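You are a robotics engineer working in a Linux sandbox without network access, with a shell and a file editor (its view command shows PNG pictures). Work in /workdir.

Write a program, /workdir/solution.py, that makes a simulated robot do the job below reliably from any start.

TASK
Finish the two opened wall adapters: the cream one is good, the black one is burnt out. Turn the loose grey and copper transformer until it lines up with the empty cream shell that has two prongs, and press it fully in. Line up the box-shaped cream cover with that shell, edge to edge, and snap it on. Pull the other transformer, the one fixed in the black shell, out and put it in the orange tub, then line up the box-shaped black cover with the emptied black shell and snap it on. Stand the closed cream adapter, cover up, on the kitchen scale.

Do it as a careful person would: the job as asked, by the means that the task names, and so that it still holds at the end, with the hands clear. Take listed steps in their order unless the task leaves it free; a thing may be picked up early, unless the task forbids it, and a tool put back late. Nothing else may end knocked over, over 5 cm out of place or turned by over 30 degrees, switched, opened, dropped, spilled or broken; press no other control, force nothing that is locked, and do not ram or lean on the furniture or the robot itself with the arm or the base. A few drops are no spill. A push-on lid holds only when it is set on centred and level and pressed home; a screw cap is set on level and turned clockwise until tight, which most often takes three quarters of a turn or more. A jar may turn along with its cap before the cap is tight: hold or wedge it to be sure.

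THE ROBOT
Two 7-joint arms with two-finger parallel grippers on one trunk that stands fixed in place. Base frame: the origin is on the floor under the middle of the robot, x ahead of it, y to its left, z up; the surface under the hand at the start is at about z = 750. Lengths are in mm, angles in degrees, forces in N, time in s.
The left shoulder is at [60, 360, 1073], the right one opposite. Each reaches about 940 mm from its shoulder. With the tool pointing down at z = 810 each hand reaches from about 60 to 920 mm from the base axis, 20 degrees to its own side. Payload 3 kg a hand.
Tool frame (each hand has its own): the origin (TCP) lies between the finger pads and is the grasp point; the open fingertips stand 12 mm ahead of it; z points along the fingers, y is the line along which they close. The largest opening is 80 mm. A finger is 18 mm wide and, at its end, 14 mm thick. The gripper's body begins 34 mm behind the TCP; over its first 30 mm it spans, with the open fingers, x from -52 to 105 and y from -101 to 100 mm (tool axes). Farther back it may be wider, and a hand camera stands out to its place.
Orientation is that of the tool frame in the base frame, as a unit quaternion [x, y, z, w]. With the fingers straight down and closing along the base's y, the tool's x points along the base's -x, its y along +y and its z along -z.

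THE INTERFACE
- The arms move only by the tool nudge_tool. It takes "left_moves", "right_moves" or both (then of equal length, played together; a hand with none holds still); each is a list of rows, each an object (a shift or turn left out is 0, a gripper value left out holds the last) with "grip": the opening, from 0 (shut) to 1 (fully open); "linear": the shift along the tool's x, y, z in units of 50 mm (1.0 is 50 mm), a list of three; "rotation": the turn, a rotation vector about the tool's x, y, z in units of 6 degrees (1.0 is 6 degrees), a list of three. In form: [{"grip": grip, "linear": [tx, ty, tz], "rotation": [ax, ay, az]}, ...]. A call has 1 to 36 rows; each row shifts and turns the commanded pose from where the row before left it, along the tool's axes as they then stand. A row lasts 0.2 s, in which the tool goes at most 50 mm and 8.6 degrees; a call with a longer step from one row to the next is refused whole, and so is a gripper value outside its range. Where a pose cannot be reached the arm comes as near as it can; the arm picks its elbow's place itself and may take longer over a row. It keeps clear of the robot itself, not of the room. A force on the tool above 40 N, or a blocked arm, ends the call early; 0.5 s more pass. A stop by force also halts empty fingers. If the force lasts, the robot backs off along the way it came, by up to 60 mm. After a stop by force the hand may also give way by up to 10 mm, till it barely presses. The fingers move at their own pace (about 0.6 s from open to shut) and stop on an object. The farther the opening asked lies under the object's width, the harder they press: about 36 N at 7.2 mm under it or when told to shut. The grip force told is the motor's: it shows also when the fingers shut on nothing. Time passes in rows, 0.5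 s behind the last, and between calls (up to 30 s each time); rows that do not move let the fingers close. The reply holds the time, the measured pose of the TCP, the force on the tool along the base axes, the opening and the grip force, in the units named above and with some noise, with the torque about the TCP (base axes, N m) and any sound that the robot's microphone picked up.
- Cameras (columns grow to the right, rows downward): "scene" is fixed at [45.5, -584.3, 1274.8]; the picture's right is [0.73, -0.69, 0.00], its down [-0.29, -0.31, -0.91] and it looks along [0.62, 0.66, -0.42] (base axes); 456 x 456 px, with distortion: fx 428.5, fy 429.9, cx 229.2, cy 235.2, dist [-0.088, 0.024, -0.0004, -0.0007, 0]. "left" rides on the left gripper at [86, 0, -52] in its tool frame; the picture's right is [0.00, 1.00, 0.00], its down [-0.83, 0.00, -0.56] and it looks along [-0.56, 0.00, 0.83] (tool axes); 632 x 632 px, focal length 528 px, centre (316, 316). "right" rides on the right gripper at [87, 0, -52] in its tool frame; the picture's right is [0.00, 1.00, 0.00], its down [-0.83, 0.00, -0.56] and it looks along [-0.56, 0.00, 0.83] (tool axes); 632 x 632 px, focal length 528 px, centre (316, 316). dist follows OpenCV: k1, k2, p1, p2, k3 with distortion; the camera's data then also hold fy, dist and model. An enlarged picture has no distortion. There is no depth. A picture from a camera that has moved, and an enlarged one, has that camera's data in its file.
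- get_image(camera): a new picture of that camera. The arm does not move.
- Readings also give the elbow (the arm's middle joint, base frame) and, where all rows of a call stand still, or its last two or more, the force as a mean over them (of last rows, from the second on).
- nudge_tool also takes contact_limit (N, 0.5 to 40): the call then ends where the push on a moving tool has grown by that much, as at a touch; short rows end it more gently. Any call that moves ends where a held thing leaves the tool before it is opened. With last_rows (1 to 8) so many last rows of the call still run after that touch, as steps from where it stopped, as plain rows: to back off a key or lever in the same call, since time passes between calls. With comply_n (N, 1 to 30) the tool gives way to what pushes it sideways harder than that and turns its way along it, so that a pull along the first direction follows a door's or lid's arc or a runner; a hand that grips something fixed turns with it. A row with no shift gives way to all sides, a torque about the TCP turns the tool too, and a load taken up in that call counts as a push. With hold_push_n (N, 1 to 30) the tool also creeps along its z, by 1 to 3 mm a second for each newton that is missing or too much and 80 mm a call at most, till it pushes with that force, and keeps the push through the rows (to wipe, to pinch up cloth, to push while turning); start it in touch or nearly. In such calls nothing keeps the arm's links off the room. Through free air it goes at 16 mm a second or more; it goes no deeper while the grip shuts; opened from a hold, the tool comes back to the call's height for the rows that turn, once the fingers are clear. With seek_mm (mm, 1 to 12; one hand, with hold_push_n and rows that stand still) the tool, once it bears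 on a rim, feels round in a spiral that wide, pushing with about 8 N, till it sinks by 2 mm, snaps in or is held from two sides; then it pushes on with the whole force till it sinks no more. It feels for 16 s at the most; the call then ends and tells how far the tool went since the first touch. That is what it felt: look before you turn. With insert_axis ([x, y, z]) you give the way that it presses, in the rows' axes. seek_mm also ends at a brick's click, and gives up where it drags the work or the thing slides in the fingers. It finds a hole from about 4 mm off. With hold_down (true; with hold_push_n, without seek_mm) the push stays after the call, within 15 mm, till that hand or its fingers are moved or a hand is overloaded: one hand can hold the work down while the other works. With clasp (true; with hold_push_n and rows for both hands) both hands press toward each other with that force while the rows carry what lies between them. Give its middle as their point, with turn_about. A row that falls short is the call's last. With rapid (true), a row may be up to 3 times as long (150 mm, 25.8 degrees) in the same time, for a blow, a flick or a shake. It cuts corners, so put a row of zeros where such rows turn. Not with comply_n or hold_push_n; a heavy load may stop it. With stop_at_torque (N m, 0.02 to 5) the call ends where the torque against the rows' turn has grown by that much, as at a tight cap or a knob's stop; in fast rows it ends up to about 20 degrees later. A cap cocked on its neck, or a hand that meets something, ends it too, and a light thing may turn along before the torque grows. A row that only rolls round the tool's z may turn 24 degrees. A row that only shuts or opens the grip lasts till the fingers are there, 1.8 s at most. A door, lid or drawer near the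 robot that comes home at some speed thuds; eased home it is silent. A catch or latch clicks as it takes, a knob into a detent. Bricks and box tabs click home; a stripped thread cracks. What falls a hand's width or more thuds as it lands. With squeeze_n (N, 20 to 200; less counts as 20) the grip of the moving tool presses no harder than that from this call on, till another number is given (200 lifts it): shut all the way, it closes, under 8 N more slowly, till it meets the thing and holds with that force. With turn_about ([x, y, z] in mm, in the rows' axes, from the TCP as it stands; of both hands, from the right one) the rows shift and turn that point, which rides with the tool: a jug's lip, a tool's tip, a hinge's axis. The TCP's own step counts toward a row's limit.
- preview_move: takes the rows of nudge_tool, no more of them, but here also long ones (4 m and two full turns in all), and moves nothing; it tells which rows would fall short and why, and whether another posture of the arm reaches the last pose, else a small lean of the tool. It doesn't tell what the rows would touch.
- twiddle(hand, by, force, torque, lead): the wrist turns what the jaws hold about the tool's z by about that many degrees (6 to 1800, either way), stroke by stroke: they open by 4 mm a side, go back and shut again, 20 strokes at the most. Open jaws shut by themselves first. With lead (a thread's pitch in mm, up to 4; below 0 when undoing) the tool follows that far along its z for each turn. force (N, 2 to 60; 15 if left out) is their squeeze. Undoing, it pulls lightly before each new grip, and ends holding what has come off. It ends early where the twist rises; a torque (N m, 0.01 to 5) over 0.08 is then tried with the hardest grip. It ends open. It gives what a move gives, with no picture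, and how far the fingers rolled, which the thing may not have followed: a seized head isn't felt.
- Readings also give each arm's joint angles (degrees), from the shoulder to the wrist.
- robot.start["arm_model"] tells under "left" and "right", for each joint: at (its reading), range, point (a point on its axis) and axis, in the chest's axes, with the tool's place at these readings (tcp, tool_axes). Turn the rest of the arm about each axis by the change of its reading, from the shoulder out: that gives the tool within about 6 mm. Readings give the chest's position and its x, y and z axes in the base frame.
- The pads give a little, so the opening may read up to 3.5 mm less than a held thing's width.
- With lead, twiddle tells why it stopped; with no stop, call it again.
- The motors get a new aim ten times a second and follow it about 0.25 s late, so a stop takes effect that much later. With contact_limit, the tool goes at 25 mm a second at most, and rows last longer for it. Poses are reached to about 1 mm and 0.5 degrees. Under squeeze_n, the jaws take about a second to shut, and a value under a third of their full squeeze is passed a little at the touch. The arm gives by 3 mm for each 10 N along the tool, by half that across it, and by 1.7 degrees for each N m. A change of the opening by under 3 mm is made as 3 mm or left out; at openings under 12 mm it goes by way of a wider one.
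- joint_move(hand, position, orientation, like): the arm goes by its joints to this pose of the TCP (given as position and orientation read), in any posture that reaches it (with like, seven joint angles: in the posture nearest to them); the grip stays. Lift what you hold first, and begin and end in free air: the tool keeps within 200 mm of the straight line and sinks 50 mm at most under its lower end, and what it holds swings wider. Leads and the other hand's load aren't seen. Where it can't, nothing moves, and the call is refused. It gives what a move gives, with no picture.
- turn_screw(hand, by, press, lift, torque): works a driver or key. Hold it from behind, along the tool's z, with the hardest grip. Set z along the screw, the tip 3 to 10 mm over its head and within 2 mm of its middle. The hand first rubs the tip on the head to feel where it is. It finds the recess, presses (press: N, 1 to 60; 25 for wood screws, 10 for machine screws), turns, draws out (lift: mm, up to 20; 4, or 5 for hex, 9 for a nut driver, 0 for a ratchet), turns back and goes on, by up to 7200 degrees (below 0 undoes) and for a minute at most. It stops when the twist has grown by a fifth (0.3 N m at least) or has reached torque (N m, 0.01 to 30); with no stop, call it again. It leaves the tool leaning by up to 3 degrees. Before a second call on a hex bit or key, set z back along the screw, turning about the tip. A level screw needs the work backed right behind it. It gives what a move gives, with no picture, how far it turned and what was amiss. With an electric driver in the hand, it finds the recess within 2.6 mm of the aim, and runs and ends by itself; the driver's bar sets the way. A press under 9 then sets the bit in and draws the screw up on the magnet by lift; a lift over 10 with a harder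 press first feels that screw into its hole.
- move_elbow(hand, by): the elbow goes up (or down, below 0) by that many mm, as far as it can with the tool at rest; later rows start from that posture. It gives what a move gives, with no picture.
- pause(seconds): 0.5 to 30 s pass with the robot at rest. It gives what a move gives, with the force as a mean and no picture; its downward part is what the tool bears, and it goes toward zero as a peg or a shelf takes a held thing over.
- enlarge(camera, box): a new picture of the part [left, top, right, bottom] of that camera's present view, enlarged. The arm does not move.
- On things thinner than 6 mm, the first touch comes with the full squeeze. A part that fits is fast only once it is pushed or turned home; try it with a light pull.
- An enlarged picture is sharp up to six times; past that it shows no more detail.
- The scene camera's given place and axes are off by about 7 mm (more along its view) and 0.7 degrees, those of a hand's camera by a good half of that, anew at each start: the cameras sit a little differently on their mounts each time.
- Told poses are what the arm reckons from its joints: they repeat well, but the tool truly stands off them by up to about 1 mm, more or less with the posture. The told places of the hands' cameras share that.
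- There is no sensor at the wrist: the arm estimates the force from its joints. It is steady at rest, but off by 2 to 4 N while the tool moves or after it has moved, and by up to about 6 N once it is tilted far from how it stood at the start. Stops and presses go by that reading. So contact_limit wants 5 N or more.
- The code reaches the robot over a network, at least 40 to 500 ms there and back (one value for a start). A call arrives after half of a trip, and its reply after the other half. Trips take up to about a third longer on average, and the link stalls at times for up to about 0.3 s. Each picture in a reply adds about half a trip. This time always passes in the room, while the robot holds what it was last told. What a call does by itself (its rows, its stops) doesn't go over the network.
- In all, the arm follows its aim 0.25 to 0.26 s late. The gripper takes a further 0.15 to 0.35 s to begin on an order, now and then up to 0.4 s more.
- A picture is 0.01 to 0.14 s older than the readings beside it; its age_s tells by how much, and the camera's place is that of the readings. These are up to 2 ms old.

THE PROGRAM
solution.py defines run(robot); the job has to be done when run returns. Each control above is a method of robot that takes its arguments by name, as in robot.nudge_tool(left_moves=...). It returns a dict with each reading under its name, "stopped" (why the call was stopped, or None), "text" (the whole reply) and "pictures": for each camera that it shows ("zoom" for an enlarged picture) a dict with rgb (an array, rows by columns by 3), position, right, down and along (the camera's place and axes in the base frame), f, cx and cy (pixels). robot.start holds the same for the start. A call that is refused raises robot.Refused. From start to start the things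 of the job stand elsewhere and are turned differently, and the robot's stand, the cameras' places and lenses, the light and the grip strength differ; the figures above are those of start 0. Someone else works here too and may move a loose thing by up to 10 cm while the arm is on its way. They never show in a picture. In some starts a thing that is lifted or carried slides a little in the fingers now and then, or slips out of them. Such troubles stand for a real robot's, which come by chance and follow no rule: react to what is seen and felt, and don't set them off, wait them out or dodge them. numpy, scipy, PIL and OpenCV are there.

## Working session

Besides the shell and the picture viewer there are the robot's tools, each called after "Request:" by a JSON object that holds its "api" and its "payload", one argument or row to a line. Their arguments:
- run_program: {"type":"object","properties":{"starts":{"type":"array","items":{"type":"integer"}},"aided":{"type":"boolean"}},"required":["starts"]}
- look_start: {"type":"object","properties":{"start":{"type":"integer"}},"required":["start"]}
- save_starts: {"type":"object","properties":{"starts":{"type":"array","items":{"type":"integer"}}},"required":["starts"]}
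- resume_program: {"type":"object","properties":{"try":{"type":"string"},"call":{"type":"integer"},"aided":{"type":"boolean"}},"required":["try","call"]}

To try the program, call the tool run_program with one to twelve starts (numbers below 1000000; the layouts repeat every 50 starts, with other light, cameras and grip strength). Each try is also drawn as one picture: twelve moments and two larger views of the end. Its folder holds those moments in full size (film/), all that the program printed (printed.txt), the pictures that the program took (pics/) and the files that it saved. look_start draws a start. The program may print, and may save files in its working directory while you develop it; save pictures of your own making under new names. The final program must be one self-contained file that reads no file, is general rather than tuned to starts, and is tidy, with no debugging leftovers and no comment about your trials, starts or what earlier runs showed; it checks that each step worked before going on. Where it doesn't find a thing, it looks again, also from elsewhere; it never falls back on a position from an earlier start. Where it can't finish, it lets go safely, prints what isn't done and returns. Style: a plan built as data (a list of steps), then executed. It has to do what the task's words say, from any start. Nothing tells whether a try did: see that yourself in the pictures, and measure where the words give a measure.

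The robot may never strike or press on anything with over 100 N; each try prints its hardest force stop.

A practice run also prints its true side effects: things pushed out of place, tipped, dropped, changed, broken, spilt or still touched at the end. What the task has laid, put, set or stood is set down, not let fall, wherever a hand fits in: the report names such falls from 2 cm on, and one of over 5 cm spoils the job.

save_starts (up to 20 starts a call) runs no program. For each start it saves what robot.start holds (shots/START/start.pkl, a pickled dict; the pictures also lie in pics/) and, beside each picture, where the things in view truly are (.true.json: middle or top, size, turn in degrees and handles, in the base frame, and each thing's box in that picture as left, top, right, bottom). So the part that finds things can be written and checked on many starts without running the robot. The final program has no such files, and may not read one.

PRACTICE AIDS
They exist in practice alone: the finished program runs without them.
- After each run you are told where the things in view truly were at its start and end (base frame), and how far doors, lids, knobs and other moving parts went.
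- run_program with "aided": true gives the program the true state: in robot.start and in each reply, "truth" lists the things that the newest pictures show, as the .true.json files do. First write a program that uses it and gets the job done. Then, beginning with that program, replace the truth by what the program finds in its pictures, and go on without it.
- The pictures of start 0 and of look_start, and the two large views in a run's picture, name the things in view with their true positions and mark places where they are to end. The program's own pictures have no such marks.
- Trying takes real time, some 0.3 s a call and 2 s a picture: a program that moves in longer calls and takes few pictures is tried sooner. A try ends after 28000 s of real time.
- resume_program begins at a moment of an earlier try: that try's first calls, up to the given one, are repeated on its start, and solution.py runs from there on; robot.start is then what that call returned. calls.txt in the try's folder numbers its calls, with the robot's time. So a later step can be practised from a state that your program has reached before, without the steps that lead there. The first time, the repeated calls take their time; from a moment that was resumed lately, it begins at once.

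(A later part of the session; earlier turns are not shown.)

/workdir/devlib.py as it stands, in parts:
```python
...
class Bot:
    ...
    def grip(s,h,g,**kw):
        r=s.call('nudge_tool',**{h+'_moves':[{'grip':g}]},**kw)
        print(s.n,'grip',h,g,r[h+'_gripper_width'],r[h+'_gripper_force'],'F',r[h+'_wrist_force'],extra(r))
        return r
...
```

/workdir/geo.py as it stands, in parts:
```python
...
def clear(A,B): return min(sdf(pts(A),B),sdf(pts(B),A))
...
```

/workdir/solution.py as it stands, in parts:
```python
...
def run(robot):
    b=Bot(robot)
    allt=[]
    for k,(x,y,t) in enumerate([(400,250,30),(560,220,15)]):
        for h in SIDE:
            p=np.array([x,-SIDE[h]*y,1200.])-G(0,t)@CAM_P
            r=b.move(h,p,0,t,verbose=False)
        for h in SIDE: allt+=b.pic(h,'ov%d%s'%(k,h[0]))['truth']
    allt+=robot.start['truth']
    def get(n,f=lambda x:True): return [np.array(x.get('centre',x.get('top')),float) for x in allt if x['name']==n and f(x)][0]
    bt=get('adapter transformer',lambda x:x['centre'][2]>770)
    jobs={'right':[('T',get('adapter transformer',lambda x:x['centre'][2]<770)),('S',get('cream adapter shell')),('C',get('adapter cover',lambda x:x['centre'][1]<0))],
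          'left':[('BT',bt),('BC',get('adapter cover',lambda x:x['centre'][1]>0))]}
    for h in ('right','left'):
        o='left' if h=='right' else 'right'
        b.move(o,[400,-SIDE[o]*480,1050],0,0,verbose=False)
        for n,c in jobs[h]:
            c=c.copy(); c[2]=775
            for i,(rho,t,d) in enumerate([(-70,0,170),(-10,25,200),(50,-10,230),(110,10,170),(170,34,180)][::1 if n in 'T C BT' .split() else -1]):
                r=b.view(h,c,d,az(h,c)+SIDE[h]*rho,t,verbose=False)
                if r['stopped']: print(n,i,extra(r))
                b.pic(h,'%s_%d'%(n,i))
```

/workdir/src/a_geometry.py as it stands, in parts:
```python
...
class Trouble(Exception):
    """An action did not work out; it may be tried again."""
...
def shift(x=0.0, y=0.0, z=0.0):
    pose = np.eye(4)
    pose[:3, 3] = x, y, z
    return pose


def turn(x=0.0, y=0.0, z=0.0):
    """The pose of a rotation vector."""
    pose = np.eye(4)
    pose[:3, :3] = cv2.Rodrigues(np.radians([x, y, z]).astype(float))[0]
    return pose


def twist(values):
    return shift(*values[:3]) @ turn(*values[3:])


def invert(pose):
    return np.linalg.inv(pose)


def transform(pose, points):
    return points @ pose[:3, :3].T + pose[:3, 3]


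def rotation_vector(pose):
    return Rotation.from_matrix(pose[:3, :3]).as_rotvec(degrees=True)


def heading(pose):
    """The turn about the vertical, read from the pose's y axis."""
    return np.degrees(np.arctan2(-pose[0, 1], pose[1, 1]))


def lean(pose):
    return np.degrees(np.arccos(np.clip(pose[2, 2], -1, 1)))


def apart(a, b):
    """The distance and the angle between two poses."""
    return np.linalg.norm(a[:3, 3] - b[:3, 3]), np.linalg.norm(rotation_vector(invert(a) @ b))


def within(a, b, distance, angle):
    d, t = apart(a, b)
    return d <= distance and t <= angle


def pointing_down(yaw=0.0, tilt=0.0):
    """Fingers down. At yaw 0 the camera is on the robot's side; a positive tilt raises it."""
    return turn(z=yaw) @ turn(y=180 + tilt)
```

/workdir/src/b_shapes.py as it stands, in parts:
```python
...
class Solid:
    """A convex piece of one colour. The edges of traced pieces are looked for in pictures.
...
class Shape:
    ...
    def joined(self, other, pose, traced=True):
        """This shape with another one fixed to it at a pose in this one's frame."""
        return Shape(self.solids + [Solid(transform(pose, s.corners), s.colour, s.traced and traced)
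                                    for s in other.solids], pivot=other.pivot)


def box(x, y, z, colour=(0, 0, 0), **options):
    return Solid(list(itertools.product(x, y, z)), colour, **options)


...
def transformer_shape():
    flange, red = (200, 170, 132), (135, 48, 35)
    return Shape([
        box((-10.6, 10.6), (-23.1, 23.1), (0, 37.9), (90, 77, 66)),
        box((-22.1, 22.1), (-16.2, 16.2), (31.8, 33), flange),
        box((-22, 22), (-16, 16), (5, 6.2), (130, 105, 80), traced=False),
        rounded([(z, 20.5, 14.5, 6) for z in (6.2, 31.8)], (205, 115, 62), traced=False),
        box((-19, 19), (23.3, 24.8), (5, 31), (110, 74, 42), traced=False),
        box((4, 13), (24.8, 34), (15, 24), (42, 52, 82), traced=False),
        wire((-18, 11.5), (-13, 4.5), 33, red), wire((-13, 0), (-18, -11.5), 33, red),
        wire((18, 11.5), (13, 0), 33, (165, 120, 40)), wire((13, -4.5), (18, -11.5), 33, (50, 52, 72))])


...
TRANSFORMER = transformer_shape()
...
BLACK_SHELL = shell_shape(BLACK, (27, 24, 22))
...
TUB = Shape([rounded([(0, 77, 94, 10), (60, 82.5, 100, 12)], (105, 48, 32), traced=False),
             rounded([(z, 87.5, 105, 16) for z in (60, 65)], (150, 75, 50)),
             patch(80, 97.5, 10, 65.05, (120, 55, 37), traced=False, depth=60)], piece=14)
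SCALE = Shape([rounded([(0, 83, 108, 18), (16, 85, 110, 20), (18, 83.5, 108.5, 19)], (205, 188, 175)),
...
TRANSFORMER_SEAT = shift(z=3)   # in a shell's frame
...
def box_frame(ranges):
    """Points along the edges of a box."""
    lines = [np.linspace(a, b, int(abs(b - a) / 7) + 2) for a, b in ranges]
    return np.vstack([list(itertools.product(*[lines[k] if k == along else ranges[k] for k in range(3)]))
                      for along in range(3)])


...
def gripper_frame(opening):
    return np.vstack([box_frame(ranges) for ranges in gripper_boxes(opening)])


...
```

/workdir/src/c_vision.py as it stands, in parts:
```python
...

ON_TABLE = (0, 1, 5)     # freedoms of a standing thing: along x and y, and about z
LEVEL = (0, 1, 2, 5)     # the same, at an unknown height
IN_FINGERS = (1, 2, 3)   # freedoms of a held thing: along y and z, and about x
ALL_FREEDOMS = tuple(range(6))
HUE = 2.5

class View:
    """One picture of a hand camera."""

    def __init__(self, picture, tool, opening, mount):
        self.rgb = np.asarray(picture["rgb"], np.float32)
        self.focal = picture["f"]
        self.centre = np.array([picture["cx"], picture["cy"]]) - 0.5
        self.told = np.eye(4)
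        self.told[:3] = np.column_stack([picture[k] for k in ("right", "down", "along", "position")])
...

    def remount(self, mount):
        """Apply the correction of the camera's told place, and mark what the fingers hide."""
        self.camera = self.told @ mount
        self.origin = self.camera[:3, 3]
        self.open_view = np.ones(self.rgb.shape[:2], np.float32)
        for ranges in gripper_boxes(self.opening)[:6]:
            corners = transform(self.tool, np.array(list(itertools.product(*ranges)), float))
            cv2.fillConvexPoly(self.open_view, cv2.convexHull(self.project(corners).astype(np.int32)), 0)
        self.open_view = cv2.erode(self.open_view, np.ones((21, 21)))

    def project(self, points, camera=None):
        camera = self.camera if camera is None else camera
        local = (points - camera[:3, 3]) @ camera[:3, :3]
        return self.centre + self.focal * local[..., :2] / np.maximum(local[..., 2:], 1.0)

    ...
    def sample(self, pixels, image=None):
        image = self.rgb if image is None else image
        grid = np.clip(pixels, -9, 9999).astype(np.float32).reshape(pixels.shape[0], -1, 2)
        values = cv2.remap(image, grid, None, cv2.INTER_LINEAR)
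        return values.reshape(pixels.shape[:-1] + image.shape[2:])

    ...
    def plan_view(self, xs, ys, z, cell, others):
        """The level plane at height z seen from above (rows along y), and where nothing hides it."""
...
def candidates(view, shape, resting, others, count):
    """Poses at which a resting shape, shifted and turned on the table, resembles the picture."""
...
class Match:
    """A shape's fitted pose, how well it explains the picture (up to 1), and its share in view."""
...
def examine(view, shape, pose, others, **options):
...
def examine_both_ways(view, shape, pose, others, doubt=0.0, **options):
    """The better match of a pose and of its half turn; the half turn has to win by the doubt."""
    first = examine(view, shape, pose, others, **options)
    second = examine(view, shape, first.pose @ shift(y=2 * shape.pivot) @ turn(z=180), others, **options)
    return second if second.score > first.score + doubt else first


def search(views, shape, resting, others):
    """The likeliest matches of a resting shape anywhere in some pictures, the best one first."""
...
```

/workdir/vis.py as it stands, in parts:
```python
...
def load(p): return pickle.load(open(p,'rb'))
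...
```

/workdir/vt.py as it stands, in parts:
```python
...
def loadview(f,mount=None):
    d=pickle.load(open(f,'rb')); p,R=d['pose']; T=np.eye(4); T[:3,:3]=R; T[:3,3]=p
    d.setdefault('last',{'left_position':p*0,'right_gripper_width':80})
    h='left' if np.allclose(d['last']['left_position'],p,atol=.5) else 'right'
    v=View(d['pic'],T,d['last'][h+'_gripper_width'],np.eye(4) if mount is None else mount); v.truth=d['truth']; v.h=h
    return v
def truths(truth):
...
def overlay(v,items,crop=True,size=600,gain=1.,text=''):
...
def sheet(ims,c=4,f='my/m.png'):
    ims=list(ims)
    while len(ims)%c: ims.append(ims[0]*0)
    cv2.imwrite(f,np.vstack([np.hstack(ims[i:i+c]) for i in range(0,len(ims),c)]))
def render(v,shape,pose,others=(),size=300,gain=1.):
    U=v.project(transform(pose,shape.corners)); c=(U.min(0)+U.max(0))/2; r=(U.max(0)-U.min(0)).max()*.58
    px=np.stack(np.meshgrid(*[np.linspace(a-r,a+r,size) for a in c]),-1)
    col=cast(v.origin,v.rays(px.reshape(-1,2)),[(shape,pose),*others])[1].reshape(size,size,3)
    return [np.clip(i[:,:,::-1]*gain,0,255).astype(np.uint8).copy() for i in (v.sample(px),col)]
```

View /workdir/my/m.png

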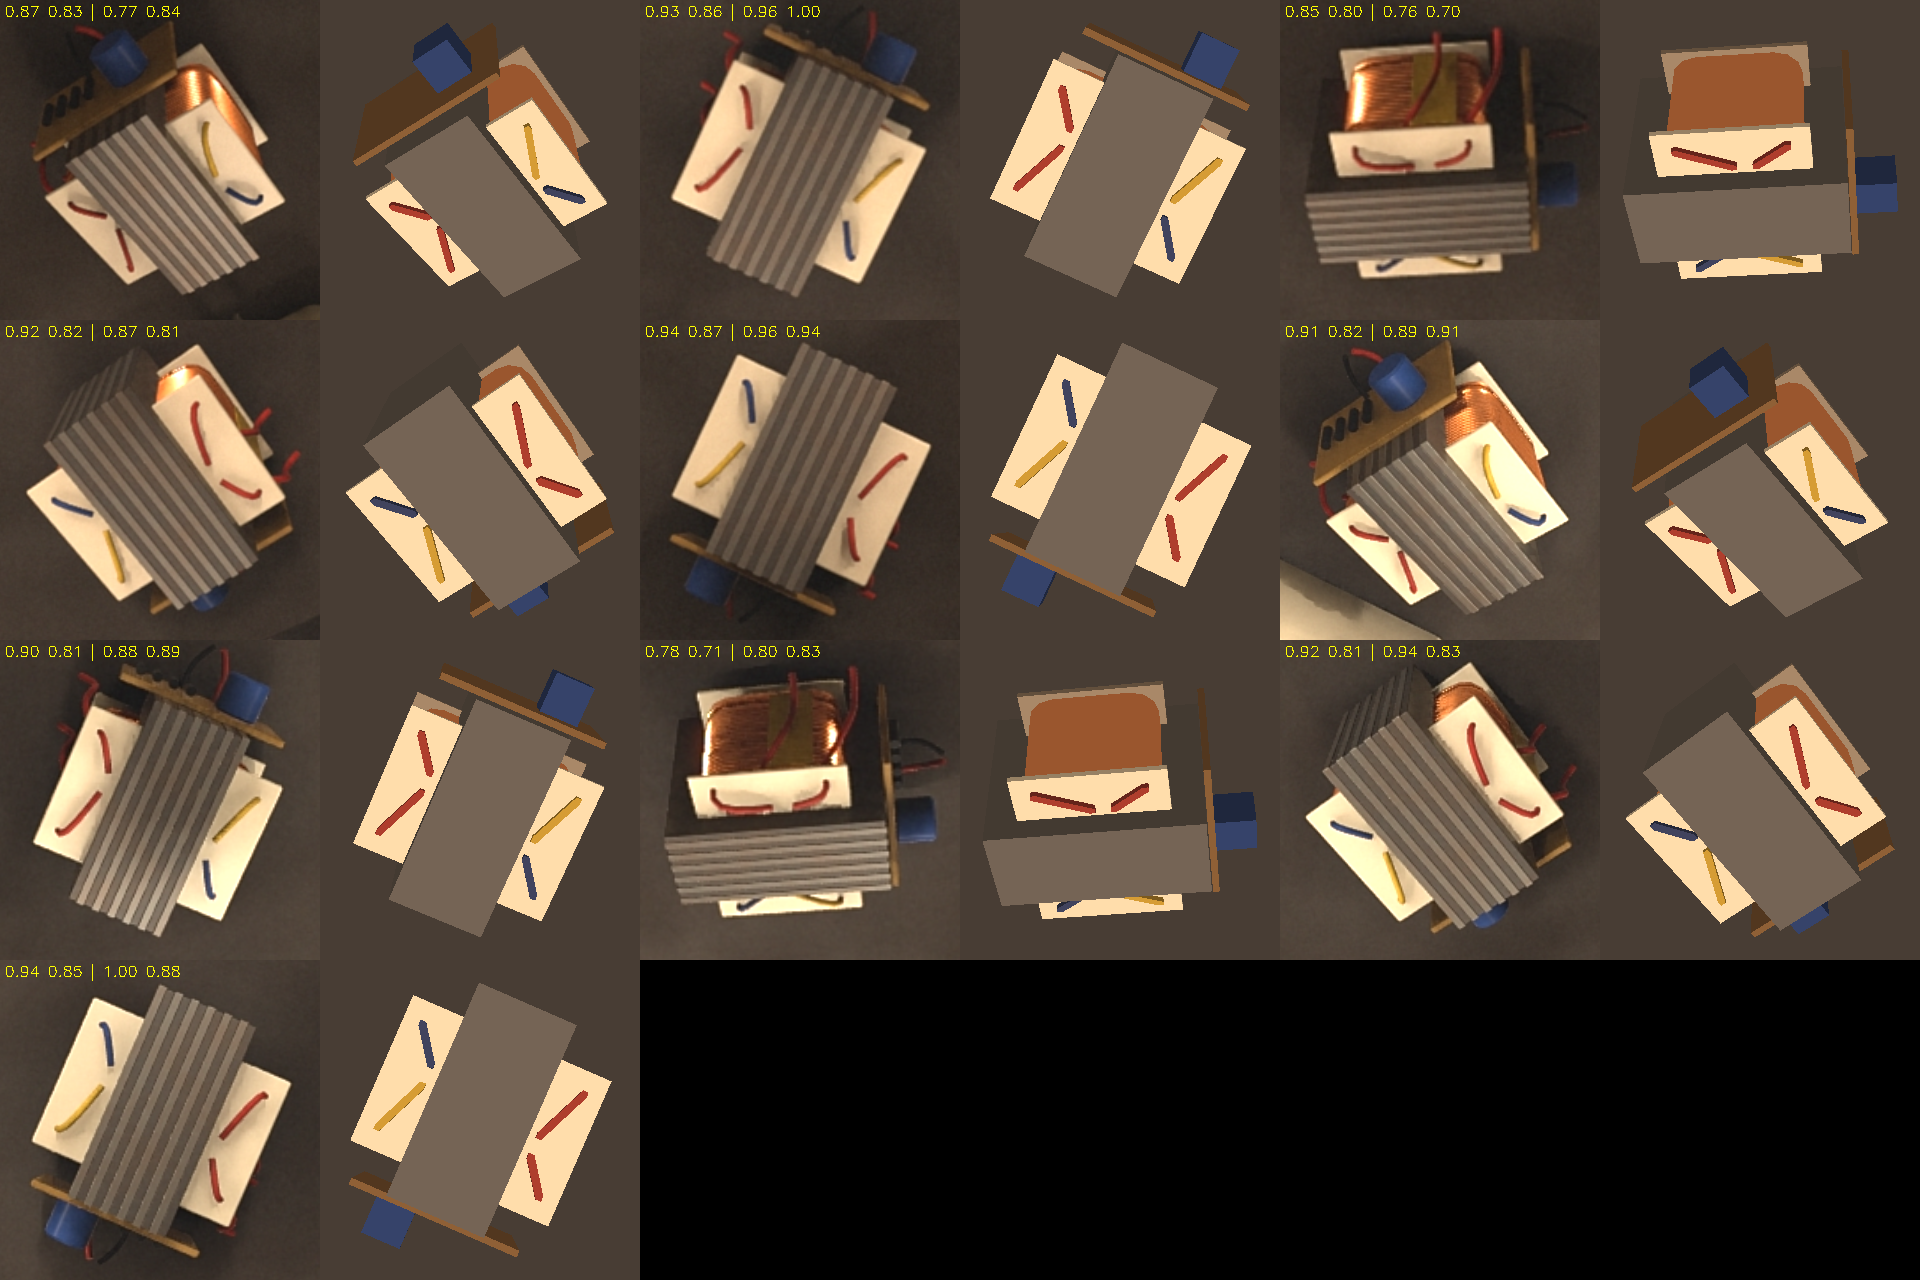

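```bash
cd /workdir; python - <<'E'
s=open('src/b_shapes.py').read()
s=s.replace('''        box((-19, 19), (23.3, 24.8), (5, 31), (110, 74, 42), traced=False),
        box((4, 13), (24.8, 34), (15, 24), (42, 52, 82), traced=False),
''','''        box((-19, 19), (23.3, 24.8), (5, 31), (110, 74, 42)),
        Solid([(8.5 + 4.6 * np.cos(a), y, 19.5 + 4.6 * np.sin(a)) for a in np.arange(8) * np.pi / 4
               for y in (24.8, 33.3)], (42, 52, 82), traced=False),
''')
open('src/b_shapes.py','w').write(s)
E
cat > t8.py <<'E'
from vt import *
p,mounts,poses=pickle.load(open('ba.pkl','rb'))
BA=BLACK_SHELL.joined(TRANSFORMER,TRANSFORMER_SEAT)
SH=dict(T=TRANSFORMER,BT=BA)
for n in SH:
  for s in (21,22,10,38):
    o=[]
    for i in range(5):
        v=loadview(f'runs/015_start{s}/{n}_{i}.pkl'); v.remount(mounts[s,v.h]); sh=SH[n]
        P=poses[s,n]@(shift(z=-3) if n=='BT' else np.eye(4))
        a=examine(v,sh,P,[]); b=examine(v,sh,P@shift(y=2*sh.pivot)@turn(z=180),[]); e=invert(P)@a.pose
        o.append('%2d %2d e%4.1f %4.1f %4.1f'%(100*a.score,100*b.score,*e[:2,3],heading(e)))
    print('%2s'%n,s,' | '.join(o))
ims=[]
for s in (21,22,38,6):
    d=glob.glob(f'runs/01[35]_start{s}')[0]
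    v=loadview(d+'/ov1l.pkl'); T=[p for k,p in truths(v.truth) if k=='tub'][0]
    for w,q in list(candidates(v,TUB,shift(z=TABLE),[],1)):
        m=examine(v,TUB,q,[],fine=LEVEL); print(s,w,(invert(T)@q)[:3,3].round(),heading(invert(T)@q),(invert(T)@m.pose)[:3,3].round(),m.score)
        ims+=render(v,TUB,T,gain=1.5,size=400)
sheet(ims,4)
E
python t8.py
```

```text
 T 21 81 76 e 0.2  0.6  0.2 | 89 80 e 0.1 -0.0 -0.2 | 82 72 e-0.1  0.0  0.2 | 94 79 e-0.0 -0.3 -0.1 | 91 77 e-0.3 -0.0 -0.0
 T 22 81 83 e 0.5  0.6 -0.1 | 87 79 e-0.1  0.0 -0.0 | 80 74 e-0.9  0.1 -0.1 | 91 76 e 0.0 -0.4  0.1 | 96 78 e-0.2  0.2  0.0
 T 10 81 71 e-0.1 -0.4  0.0 | 93 79 e-0.0 -0.1  0.0 | 77 72 e 0.4  0.1  0.0 | 86 78 e 0.1  0.5 -0.1 | 93 83 e-0.1 -0.1  0.0
 T 38 80 78 e-0.0  0.6  0.0 | 91 87 e 0.2  0.0  0.1 | 81 76 e-0.2  0.1  0.0 | 90 74 e-0.0 -0.1  0.1 | 92 83 e-0.0 -0.1  0.0
BT 21 72 63 e-0.2  0.1  0.4 | 85 73 e 0.0 -0.2 -0.0 | 78 66 e 0.1  0.1 -0.1 | 77 66 e 0.2  0.0 -0.0 | 80 69 e-0.1  0.3  0.0
BT 22 78 66 e-0.1 -0.0  0.2 | 83 71 e 0.0 -0.2  0.2 | 79 69 e 0.1  0.1 -0.3 | 82 69 e 0.3 -0.1 -0.1 | 88 74 e-0.2  0.5  0.2
BT 10 77 67 e-0.1  0.3  0.2 | 77 68 e-0.5 -0.2  0.1 | 79 68 e 0.3 -0.0 -0.1 | 78 64 e 0.1 -0.1  0.0 | 89 74 e 0.2  0.4  0.0
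BT 38 73 62 e-0.1  0.1  0.2 | 82 72 e-0.1 -0.1 -0.0 | 82 71 e 0.1 -0.0 -0.1 | 80 68 e 0.1 -0.1 -0.0 | 89 76 e 0.0  0.3  0.1
21 0.682432 [ 2. -2.  0.] 178.0 [ 2.  1. -0.] 0.5900387624601586
22 0.7280694 [1. 4. 0.] 178.0 [-1.  6. -0.] 0.5848655304887018
38 0.7021649 [3. 4. 0.] 178.0 [ 1.  1. -1.] 0.7770303806885559
6 0.6036639 [ 4. -8.  0.] -0.0 [ 1. -6. -1.] 0.6752193988199086
```

View /workdir/my/m.png

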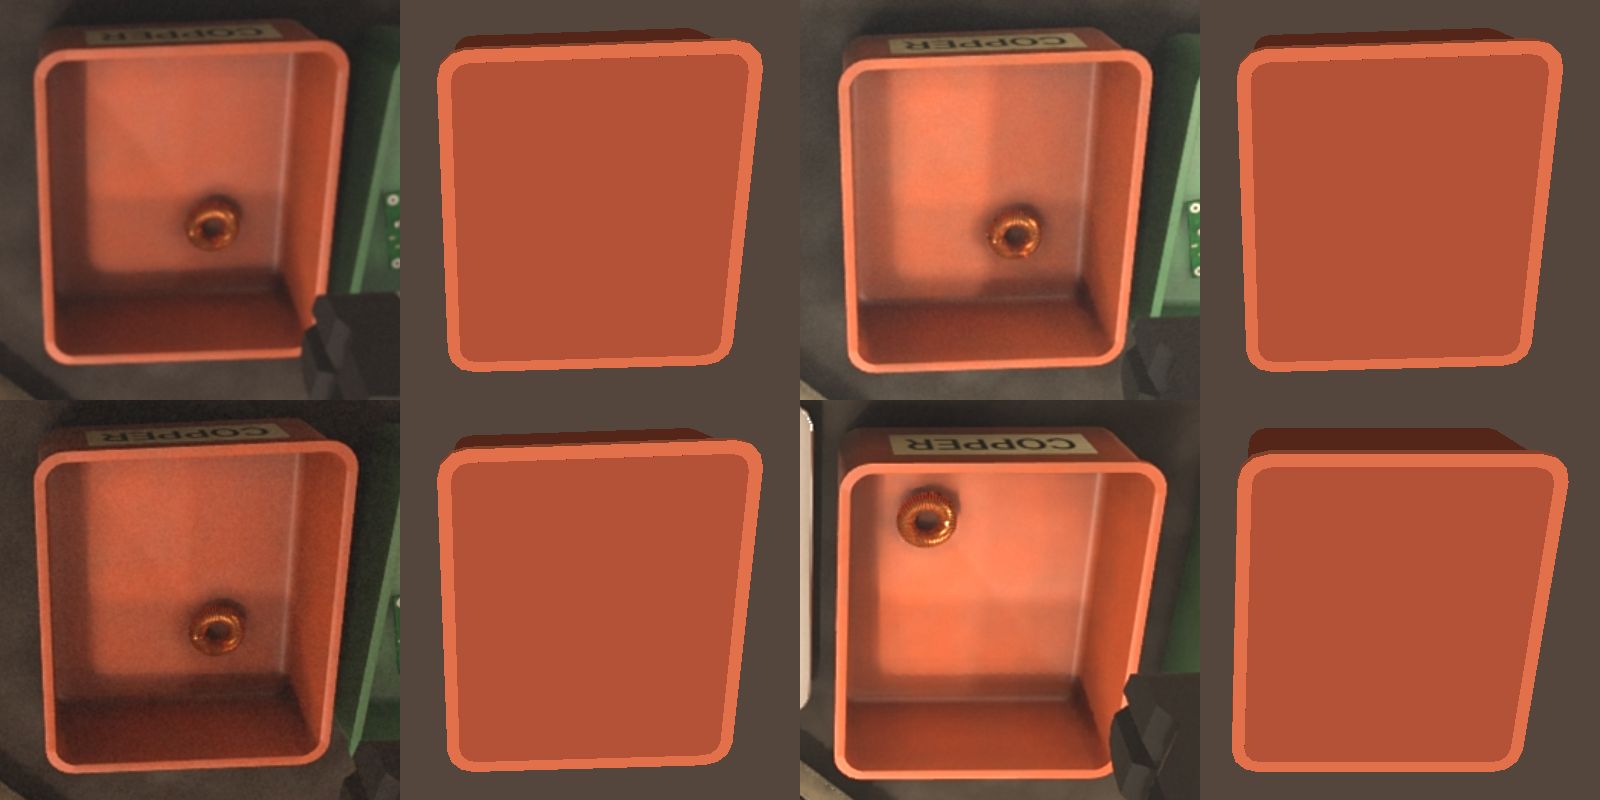

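```bash
cd /workdir; cat > t9.py <<'E'
from vt import *
p,mounts,poses=pickle.load(open('ba.pkl','rb'))
ims=[]
for s,i in ((22,0),(38,0),(38,1),(22,2)):
        v=loadview(f'runs/015_start{s}/T_{i}.pkl'); v.remount(mounts[s,v.h]); P=poses[s,'T']
        ims.append(overlay(v,[(TRANSFORMER,P,[])],gain=1.5,size=480))
sheet(ims,4)
for s in (21,22,10,38):
    v=loadview(f'runs/015_start{s}/ov1l.pkl'); v.remount(mounts[s,'left'])
    for n,z,ch in (('tub',65,0),('scale',17,2)):
        T=[p for k,p in truths(v.truth) if k==n][0]; o=[]
        for ax in (0,1):
            t=np.arange(-125,125,.25); u=np.linspace(-30,30,20); g=np.stack([*np.meshgrid(t,u),np.full((20,len(t)),z)],-1)
            if ax: g=g[...,[1,0,2]]
            pr=v.sample(v.project(transform(T,g)))[...,ch].mean(0); d=np.gradient(cv2.GaussianBlur(pr[None],(9,1),2)[0])
            h=(87,105)[ax] if n=='tub' else (85,110)[ax]
            m1=(np.abs(t+h)<5); m2=np.abs(t-h)<5
            a=t[m1][d[m1].argmax()]; b=t[m2][d[m2].argmin()]
            m1=(t>a)&(t<a+10); m2=(t<b)&(t>b-10)
            o.append('half %.2f mid %.1f inner %.2f'%((b-a)/2,(a+b)/2,(t[m2][d[m2].argmax()]-t[m1][d[m1].argmin()])/2))
        print(s,n,o)
E
python t9.py
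```

```text
21 tub ['half 86.00 mid -2.8 inner 79.75', 'half 103.25 mid -2.2 inner 97.00']
21 scale ['half 83.75 mid -2.5 inner 78.25', 'half 109.25 mid -0.8 inner 100.38']
22 tub ['half 85.88 mid 0.6 inner 79.88', 'half 103.12 mid -1.4 inner 97.00']
22 scale ['half 84.25 mid 0.8 inner 78.75', 'half 109.38 mid -1.4 inner 99.62']
10 tub ['half 86.12 mid 0.6 inner 79.88', 'half 103.25 mid -0.8 inner 97.38']
10 scale ['half 84.50 mid 1.0 inner 78.38', 'half 109.25 mid 0.2 inner 99.50']
38 tub ['half 86.12 mid -0.9 inner 80.12', 'half 103.62 mid -0.6 inner 97.62']
38 scale ['half 83.62 mid -0.1 inner 81.50', 'half 109.00 mid 0.5 inner 99.50']
```

View /workdir/my/m.png

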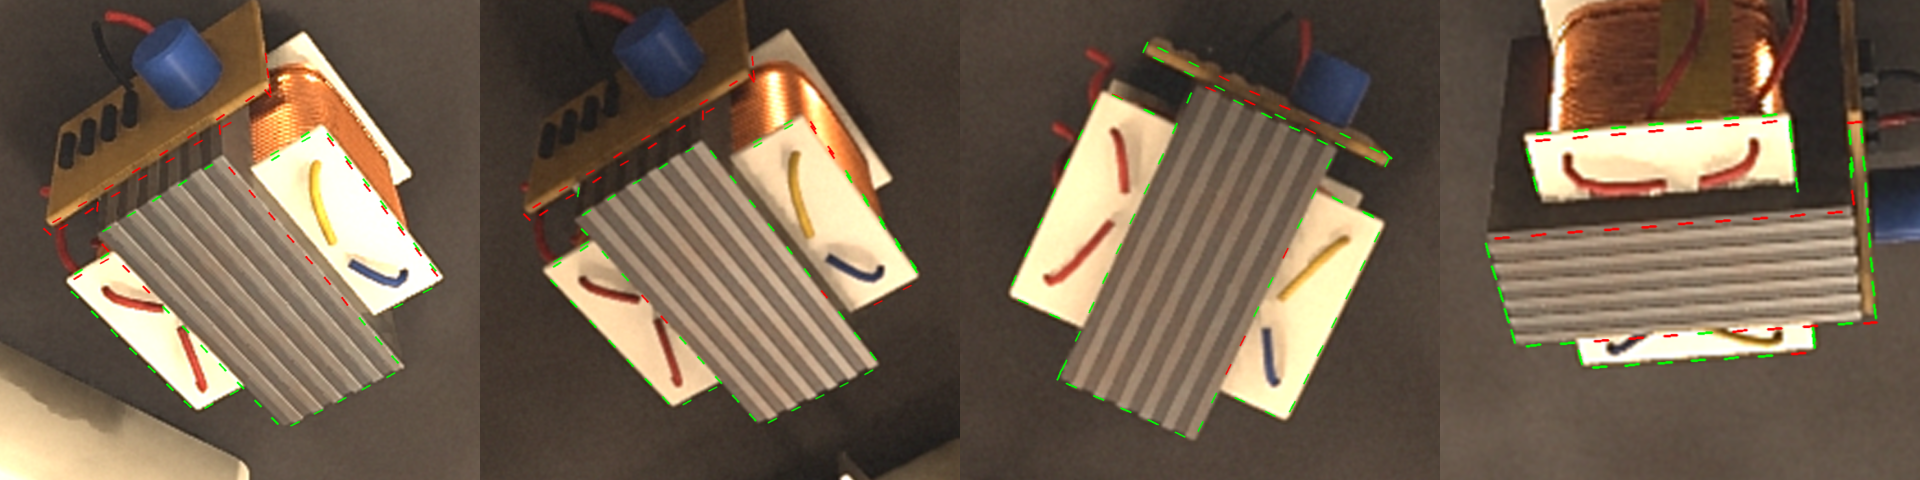

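```bash
cd /workdir; sed -i 's/box((-19, 19), (23.3, 24.8), (5, 31), (110, 74, 42))/box((-18.8, 18.8), (23.3, 24.8), (5, 29.8), (125, 84, 44))/; s/rounded(\[(z, 87.5, 105, 16) for z in (60, 65)\]/rounded([(z, 86, 103.3, 16) for z in (61, 65)]/; s/patch(80, 97.5, 10, 65.05/patch(80, 97.2, 10, 65.05/' src/b_shapes.py; python t8.py | cut -c1-150
```

```text
 T 21 82 74 e 0.1  0.6  0.1 | 89 77 e 0.1 -0.0 -0.2 | 83 68 e-0.1  0.1 -0.0 | 91 70 e-0.0 -0.2 -0.1 | 86 76 e-0.3  0.0  0.0
 T 22 90 80 e 0.5  0.5 -0.0 | 86 76 e-0.1 -0.1 -0.0 | 80 72 e-0.9  0.1  0.1 | 87 72 e 0.1 -0.4  0.0 | 93 73 e-0.2  0.3 -0.0
 T 10 84 66 e-0.1 -0.3  0.0 | 81 75 e-0.1  0.1  0.0 | 74 69 e 0.4  0.1  0.2 | 89 73 e 0.1  0.4 -0.0 | 87 72 e-0.1 -0.0  0.1
 T 38 85 74 e-0.1  0.5 -0.0 | 93 83 e 0.2 -0.0  0.1 | 81 70 e-0.3  0.1  0.4 | 87 70 e-0.0 -0.1  0.0 | 90 79 e-0.0 -0.1  0.1
BT 21 73 63 e-0.2  0.1  0.3 | 82 73 e 0.0 -0.2 -0.1 | 78 66 e 0.1  0.1 -0.1 | 77 66 e 0.2  0.0 -0.1 | 82 68 e-0.1  0.3  0.1
BT 22 78 65 e-0.1  0.0  0.2 | 83 73 e 0.0 -0.1  0.3 | 78 67 e 0.1  0.2 -0.3 | 81 69 e 0.3 -0.2 -0.1 | 89 73 e-0.2  0.5  0.2
BT 10 77 67 e-0.1  0.4  0.3 | 78 67 e-0.5 -0.2  0.1 | 80 67 e 0.3  0.0 -0.1 | 80 65 e 0.1 -0.1 -0.0 | 87 74 e 0.2  0.4  0.0
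BT 38 75 63 e-0.1  0.1  0.3 | 82 70 e-0.1 -0.1 -0.0 | 81 70 e 0.1  0.0 -0.1 | 81 69 e 0.2 -0.1 -0.0 | 87 76 e 0.0  0.3  0.0
21 0.699435 [ 3. -1.  0.] 178.0 [ 3.  1. -6.] 0.789815716330379
22 0.742735 [2. 4. 0.] 178.0 [ 1.  6. -5.] 0.8568564488933188
38 0.6996402 [-1.  4.  0.] 178.0 [ 3. -2.  5.] 0.840928537186121
6 0.5963765 [ 2. -7.  0.] 180.0 [-1. -2.  5.] 0.7453378458637603
```

```bash
cd /workdir; python - <<'E'
s=open('src/c_vision.py').read()
old=s[s.index('class View:'):s.index('    def remount(')]
s=s.replace(old,'''def told_camera(picture):
    pose = np.eye(4)
    pose[:3] = np.column_stack([picture[key] for key in ("right", "down", "along", "position")])
    return pose


class View:
    """One picture of a hand camera."""

    def __init__(self, picture, tool, opening, mount):
        self.rgb = np.asarray(picture["rgb"], np.float32)
        self.focal = picture["f"]
        self.centre = np.array([picture["cx"], picture["cy"]]) - 0.5
        self.told, self.tool, self.opening = told_camera(picture), tool, opening
        self.remount(mount)

''')
s=s.replace('''ON_TABLE = (0, 1, 5)     # freedoms of a standing thing: along x and y, and about z
LEVEL = (0, 1, 2, 5)     # the same, at an unknown height
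IN_FINGERS = (1, 2, 3)   # freedoms of a held thing: along y and z, and about x
''','''# Freedoms of a pose: 0 to 2 are along its x, y and z, 3 to 5 about them.
ON_TABLE = (0, 1, 5)
LEVEL = (0, 1, 2, 5)
SLIDING = (1, 2, 3)
HELD = (0, 1, 2, 3, 5)
''')
open('src/c_vision.py','w').write(s)
E
cat > src/d_arms.py <<'E'
# ----------------------------------------------------------------------------------------- arms

class Hand:
    """One arm: its latest readings, what it holds, what it can reach, and its straight moves."""

    def __init__(self, arms, name, start):
        self.arms, self.name = arms, name
        self.side = 1 if name == "right" else -1
        self.shoulder = np.add(start["chest position"], start["arm_model"][name]["point"][0])
        self.rest = shift(400, -480 * self.side, 1050) @ pointing_down()
        self.mount = np.eye(4)
        self.load = None      # the thing held
        self.hold = None      # the tool's pose in that thing's frame
        self.shunned = []     # poses that it has failed to get to
        self.read(start)
        self.lens = invert(self.pose) @ told_camera(start["pictures"][name])

    def read(self, reply):
        self.pose = shift(*reply[f"{self.name}_position"])
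        self.pose[:3, :3] = Rotation.from_quat(reply[f"{self.name}_orientation"]).as_matrix()
        self.opening = reply[f"{self.name}_gripper_width"]
        self.force = np.array(reply[f"{self.name}_wrist_force"])
        if self.load:
            self.load.pose = self.pose @ invert(self.hold)

    def look(self):
        picture = self.arms.call("get_image", camera=self.name)["pictures"][self.name]
        return View(picture, self.pose, self.opening, self.mount)

    def bearing(self, point):
        return np.degrees(np.arctan2(point[1] - self.shoulder[1], point[0] - self.shoulder[0]))

    def roll(self, pose):
        """How far the wrist is rolled at a pose."""
        return (self.side * (heading(pose) - self.bearing(pose[:3, 3])) + 135) % 360 - 135

    def facing(self, point, distance, roll, tilt):
        """The pose from which the camera looks straight at a point."""
        down = pointing_down(self.bearing(point) + self.side * roll, tilt)
        return shift(*point) @ down @ shift(*-self.lens[:3, 3] - distance * self.lens[:3, 2])

    def strain(self, pose):
        """How near a pose is to the arm's limits: 0 when it is easy, infinite when out of reach."""
        wrist = pose[:3, 3] - 207 * pose[:3, 2] - self.shoulder
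        along = wrist @ pose[:3, 2]
        stretch = np.hypot(along, np.linalg.norm(wrist - along * pose[:3, 2]) - 88)
        roll = abs(self.roll(pose) - 45) / 147
        if not 130 < stretch < 705 or roll > 1:
            return np.inf
        across = max(0.0, self.side * pose[1, 3] + 50) / 150
        failed = sum(within(pose, other, 80, 10) for other in self.shunned)
        return (max(0.0, stretch - 620) / 60) ** 2 + 2 * roll ** 6 + across ** 2 + 5 * failed

    def path(self, goal, pace):
        """Poses along the straight way to a goal, turning the way round that the wrist allows."""
        ends = self.pose, goal
        yaws = [self.bearing(pose[:3, 3]) + self.side * self.roll(pose) for pose in ends]
        leaning, last = (turn(z=-yaw) @ shift(*-pose[:3, 3]) @ pose for yaw, pose in zip(yaws, ends))
        bend = rotation_vector(invert(leaning) @ last)
        way, swing = goal[:3, 3] - self.pose[:3, 3], yaws[1] - yaws[0]
        count = int(max(np.linalg.norm(way) / pace, np.hypot(swing, np.linalg.norm(bend)) / 7.5)) + 1
        return [shift(*self.pose[:3, 3] + f * way) @ turn(z=yaws[0] + f * swing) @ leaning @ turn(*f * bend)
                for f in np.linspace(0, 1, count + 1)]

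    def command(self, rows, **options):
        reply = self.arms.call("nudge_tool", **{f"{self.name}_moves": rows}, **options)
        if self.load and self.opening < self.load.grip.width - 12:
            thing, self.load = self.load, None
            thing.astray = True
            raise Trouble(f"the {thing.name} slipped out of the fingers")
        return reply

    def move(self, goal, pace=None, touch=None):
        """Go straight to a pose. Given a force, stop at such a touch; tells whether there was one."""
        options = {"contact_limit": touch} if touch else {}
        for _ in range(6):
            path = self.path(goal, pace or (20.0 if self.load else 40.0))
            rows = [{"linear": (step[:3, 3] / 50).tolist(), "rotation": (rotation_vector(step) / 6).tolist()}
                    for step in (invert(a) @ b for a, b in zip(path, path[1:]))]
            reply = self.command(rows[:36], **options)
            stop = reply["stopped"]
            if stop and "as much as was asked" in reply["text"]:
                return True
            if stop and "left the tool" not in reply["text"]:
                break
            if not stop and len(rows) <= 36:
                if "out of reach" in reply["text"] and not within(self.pose, goal, 6, 3):
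                    break
                return False
        self.shunned.append(goal)
        raise Trouble(f"the {self.name} hand did not get where it was sent ({stop or 'out of reach'})")

    def set_opening(self, opening):
        """Move the fingers, and wait until they stand still."""
        self.command([{"grip": opening / 80}])
        for _ in range(4):
            before = self.opening
            if abs(before - opening) < 1.5:
                return
            self.command([{}] * 2)
            if abs(self.opening - before) < 0.3:
                return


class Arms:
    """The robot's controls, with both hands and the sounds heard so far."""

    def __init__(self, robot):
        self.robot = robot
        self.sounds = ""
        self.right, self.left = self.hands = [Hand(self, name, robot.start) for name in ("right", "left")]

    def other(self, hand):
        return self.left if hand is self.right else self.right

    def call(self, control, **arguments):
        try:
            reply = getattr(self.robot, control)(**arguments)
        except self.robot.Refused as refusal:
            raise Trouble(f"{control} was refused ({refusal})") from refusal
        self.sounds += "".join(line for line in reply["text"].splitlines() if line.startswith("heard"))
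        if "left_position" in reply:
            for hand in self.hands:
                hand.read(reply)
        return reply


E
cat > src/e_bench.py <<'E'
# ---------------------------------------------------------------------------------------- bench

@dataclass(frozen=True)
class Grip:
    height: float    # of the grasp point over the thing's underside
    width: float     # between the shut fingers
    opening: float   # on the way in and out


@dataclass(eq=False)
class Thing:
    name: str
    shape: Shape
    enough: float                # the least score at which a match is believed
    grip: Grip = None
    pose: np.ndarray = None
    astray: bool = False         # it has to be looked for before a hand goes near


def new_thing(name, pose=None):
    by_transformer, by_cover, by_both = Grip(42, 44, 58), Grip(20, 59.5, 72), Grip(36, 60, 72)
    kinds = {
        "tub": (TUB, 0.62),
        "scale": (SCALE, 0.62),
        "loose transformer": (TRANSFORMER, 0.62, Grip(39, 44, 58)),
        "burnt transformer": (TRANSFORMER, 0.62, Grip(39, 44, 58)),
        "cream cover": (CREAM_COVER, 0.76, by_cover),
        "black cover": (BLACK_COVER, 0.58, by_cover),
        "cream shell": (CREAM_SHELL, 0.72, Grip(17, 62, 76)),
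        "black shell": (BLACK_SHELL, 0.40, Grip(17, 62, 76)),
        "open cream adapter": (CREAM_SHELL.joined(TRANSFORMER, TRANSFORMER_SEAT, False), 0.65, by_transformer),
        "open black adapter": (BLACK_SHELL.joined(TRANSFORMER, TRANSFORMER_SEAT), 0.60, by_transformer),
        "cream adapter": (CREAM_SHELL.joined(CREAM_COVER, COVER_SEAT), 0.65, by_both),
        "black adapter": (BLACK_SHELL.joined(BLACK_COVER, COVER_SEAT), 0.55, by_both)}
    return Thing(name, *kinds[name], pose=pose)


@dataclass
class Goal:
    """Where a thing may be set down: (cost, pose) pairs in a base thing's frame, or in the robot's."""
    places: list
    base: Thing = None

    def poses(self):
        frame = self.base.pose if self.base else np.eye(4)
        return [(cost, frame @ place) for cost, place in self.places]


CELL = 2.0
MAP_X, MAP_Y = np.arange(100, 1100, CELL), np.arange(-700, 700, CELL)
CLUTTER_HEIGHT = 32.0


def cells(points):
    """The (column, row) of the bench's maps under each point."""
    index = np.rint((points[:, :2] - [MAP_X[0], MAP_Y[0]]) / CELL).astype(np.int32)
    return np.clip(index, 0, [len(MAP_X) - 1, len(MAP_Y) - 1]).astype(np.int32)


def under(grid, points):
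    columns, rows = cells(points).T
    return grid[rows, columns]


def widened(grid, margin):
    size = 2 * int(margin / CELL) + 1
    return cv2.dilate(grid, cv2.getStructuringElement(cv2.MORPH_ELLIPSE, (size, size)))


def depth_in(heights, points):
    """How far the deepest of some points lies under a height map; negative if all are over it."""
    return (under(heights, points) - points[:, 2]).max()


class Bench:
    """What is known to lie on the table: the job's things, and a map of the other clutter."""

    def __init__(self):
        self.things = {}
        self.clutter = np.zeros((len(MAP_Y), len(MAP_X)), np.uint8)
        self.work_area = None

    def add(self, name, pose, instead_of=()):
        for thing in instead_of:
            del self.things[thing.name]
        self.things[name] = new_thing(name, pose)
        return self.things[name]

    def others(self, *things):
        return [(thing.shape, thing.pose) for thing in self.things.values() if thing not in things and not thing.astray]

    def note_clutter(self, view):
        """Mark the fine bright detail that none of the job's loose things explains."""
        fixed = [thing for thing in self.things.values() if not thing.grip]
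        shown, seen = view.plan_view(MAP_X, MAP_Y, TABLE + 12, CELL, self.others(*fixed))
        seen = cv2.erode(seen.astype(np.uint8), np.ones((5, 5))) > 0
        detail = cv2.morphologyEx(np.log(shown + 15), cv2.MORPH_TOPHAT, np.ones((5, 5))).max(2)
        busy = cv2.GaussianBlur((detail > 0.2).astype(np.float32), (0, 0), 2.5) > 0.1
        self.clutter[seen] = busy[seen]

    def heights(self, *without):
        """The height map of the known things."""
        heights = np.full(self.clutter.shape, TABLE, np.float32)
        for shape, pose in self.others(*without):
            layer = np.zeros_like(heights)
            pieces = [(transform(pose, solid.corners), solid.depth) for solid in shape.solids]
            for corners, depth in sorted(pieces, key=lambda piece: piece[0][:, 2].max()):
                cv2.fillConvexPoly(layer, cv2.convexHull(cells(corners)), float(corners[:, 2].max() - depth))
            heights = np.maximum(heights, layer)
        return heights

    def room(self, thing):
        """How far each cell is from the nearest clutter or other thing."""
        free = (self.heights(thing) <= TABLE) & (self.clutter == 0)
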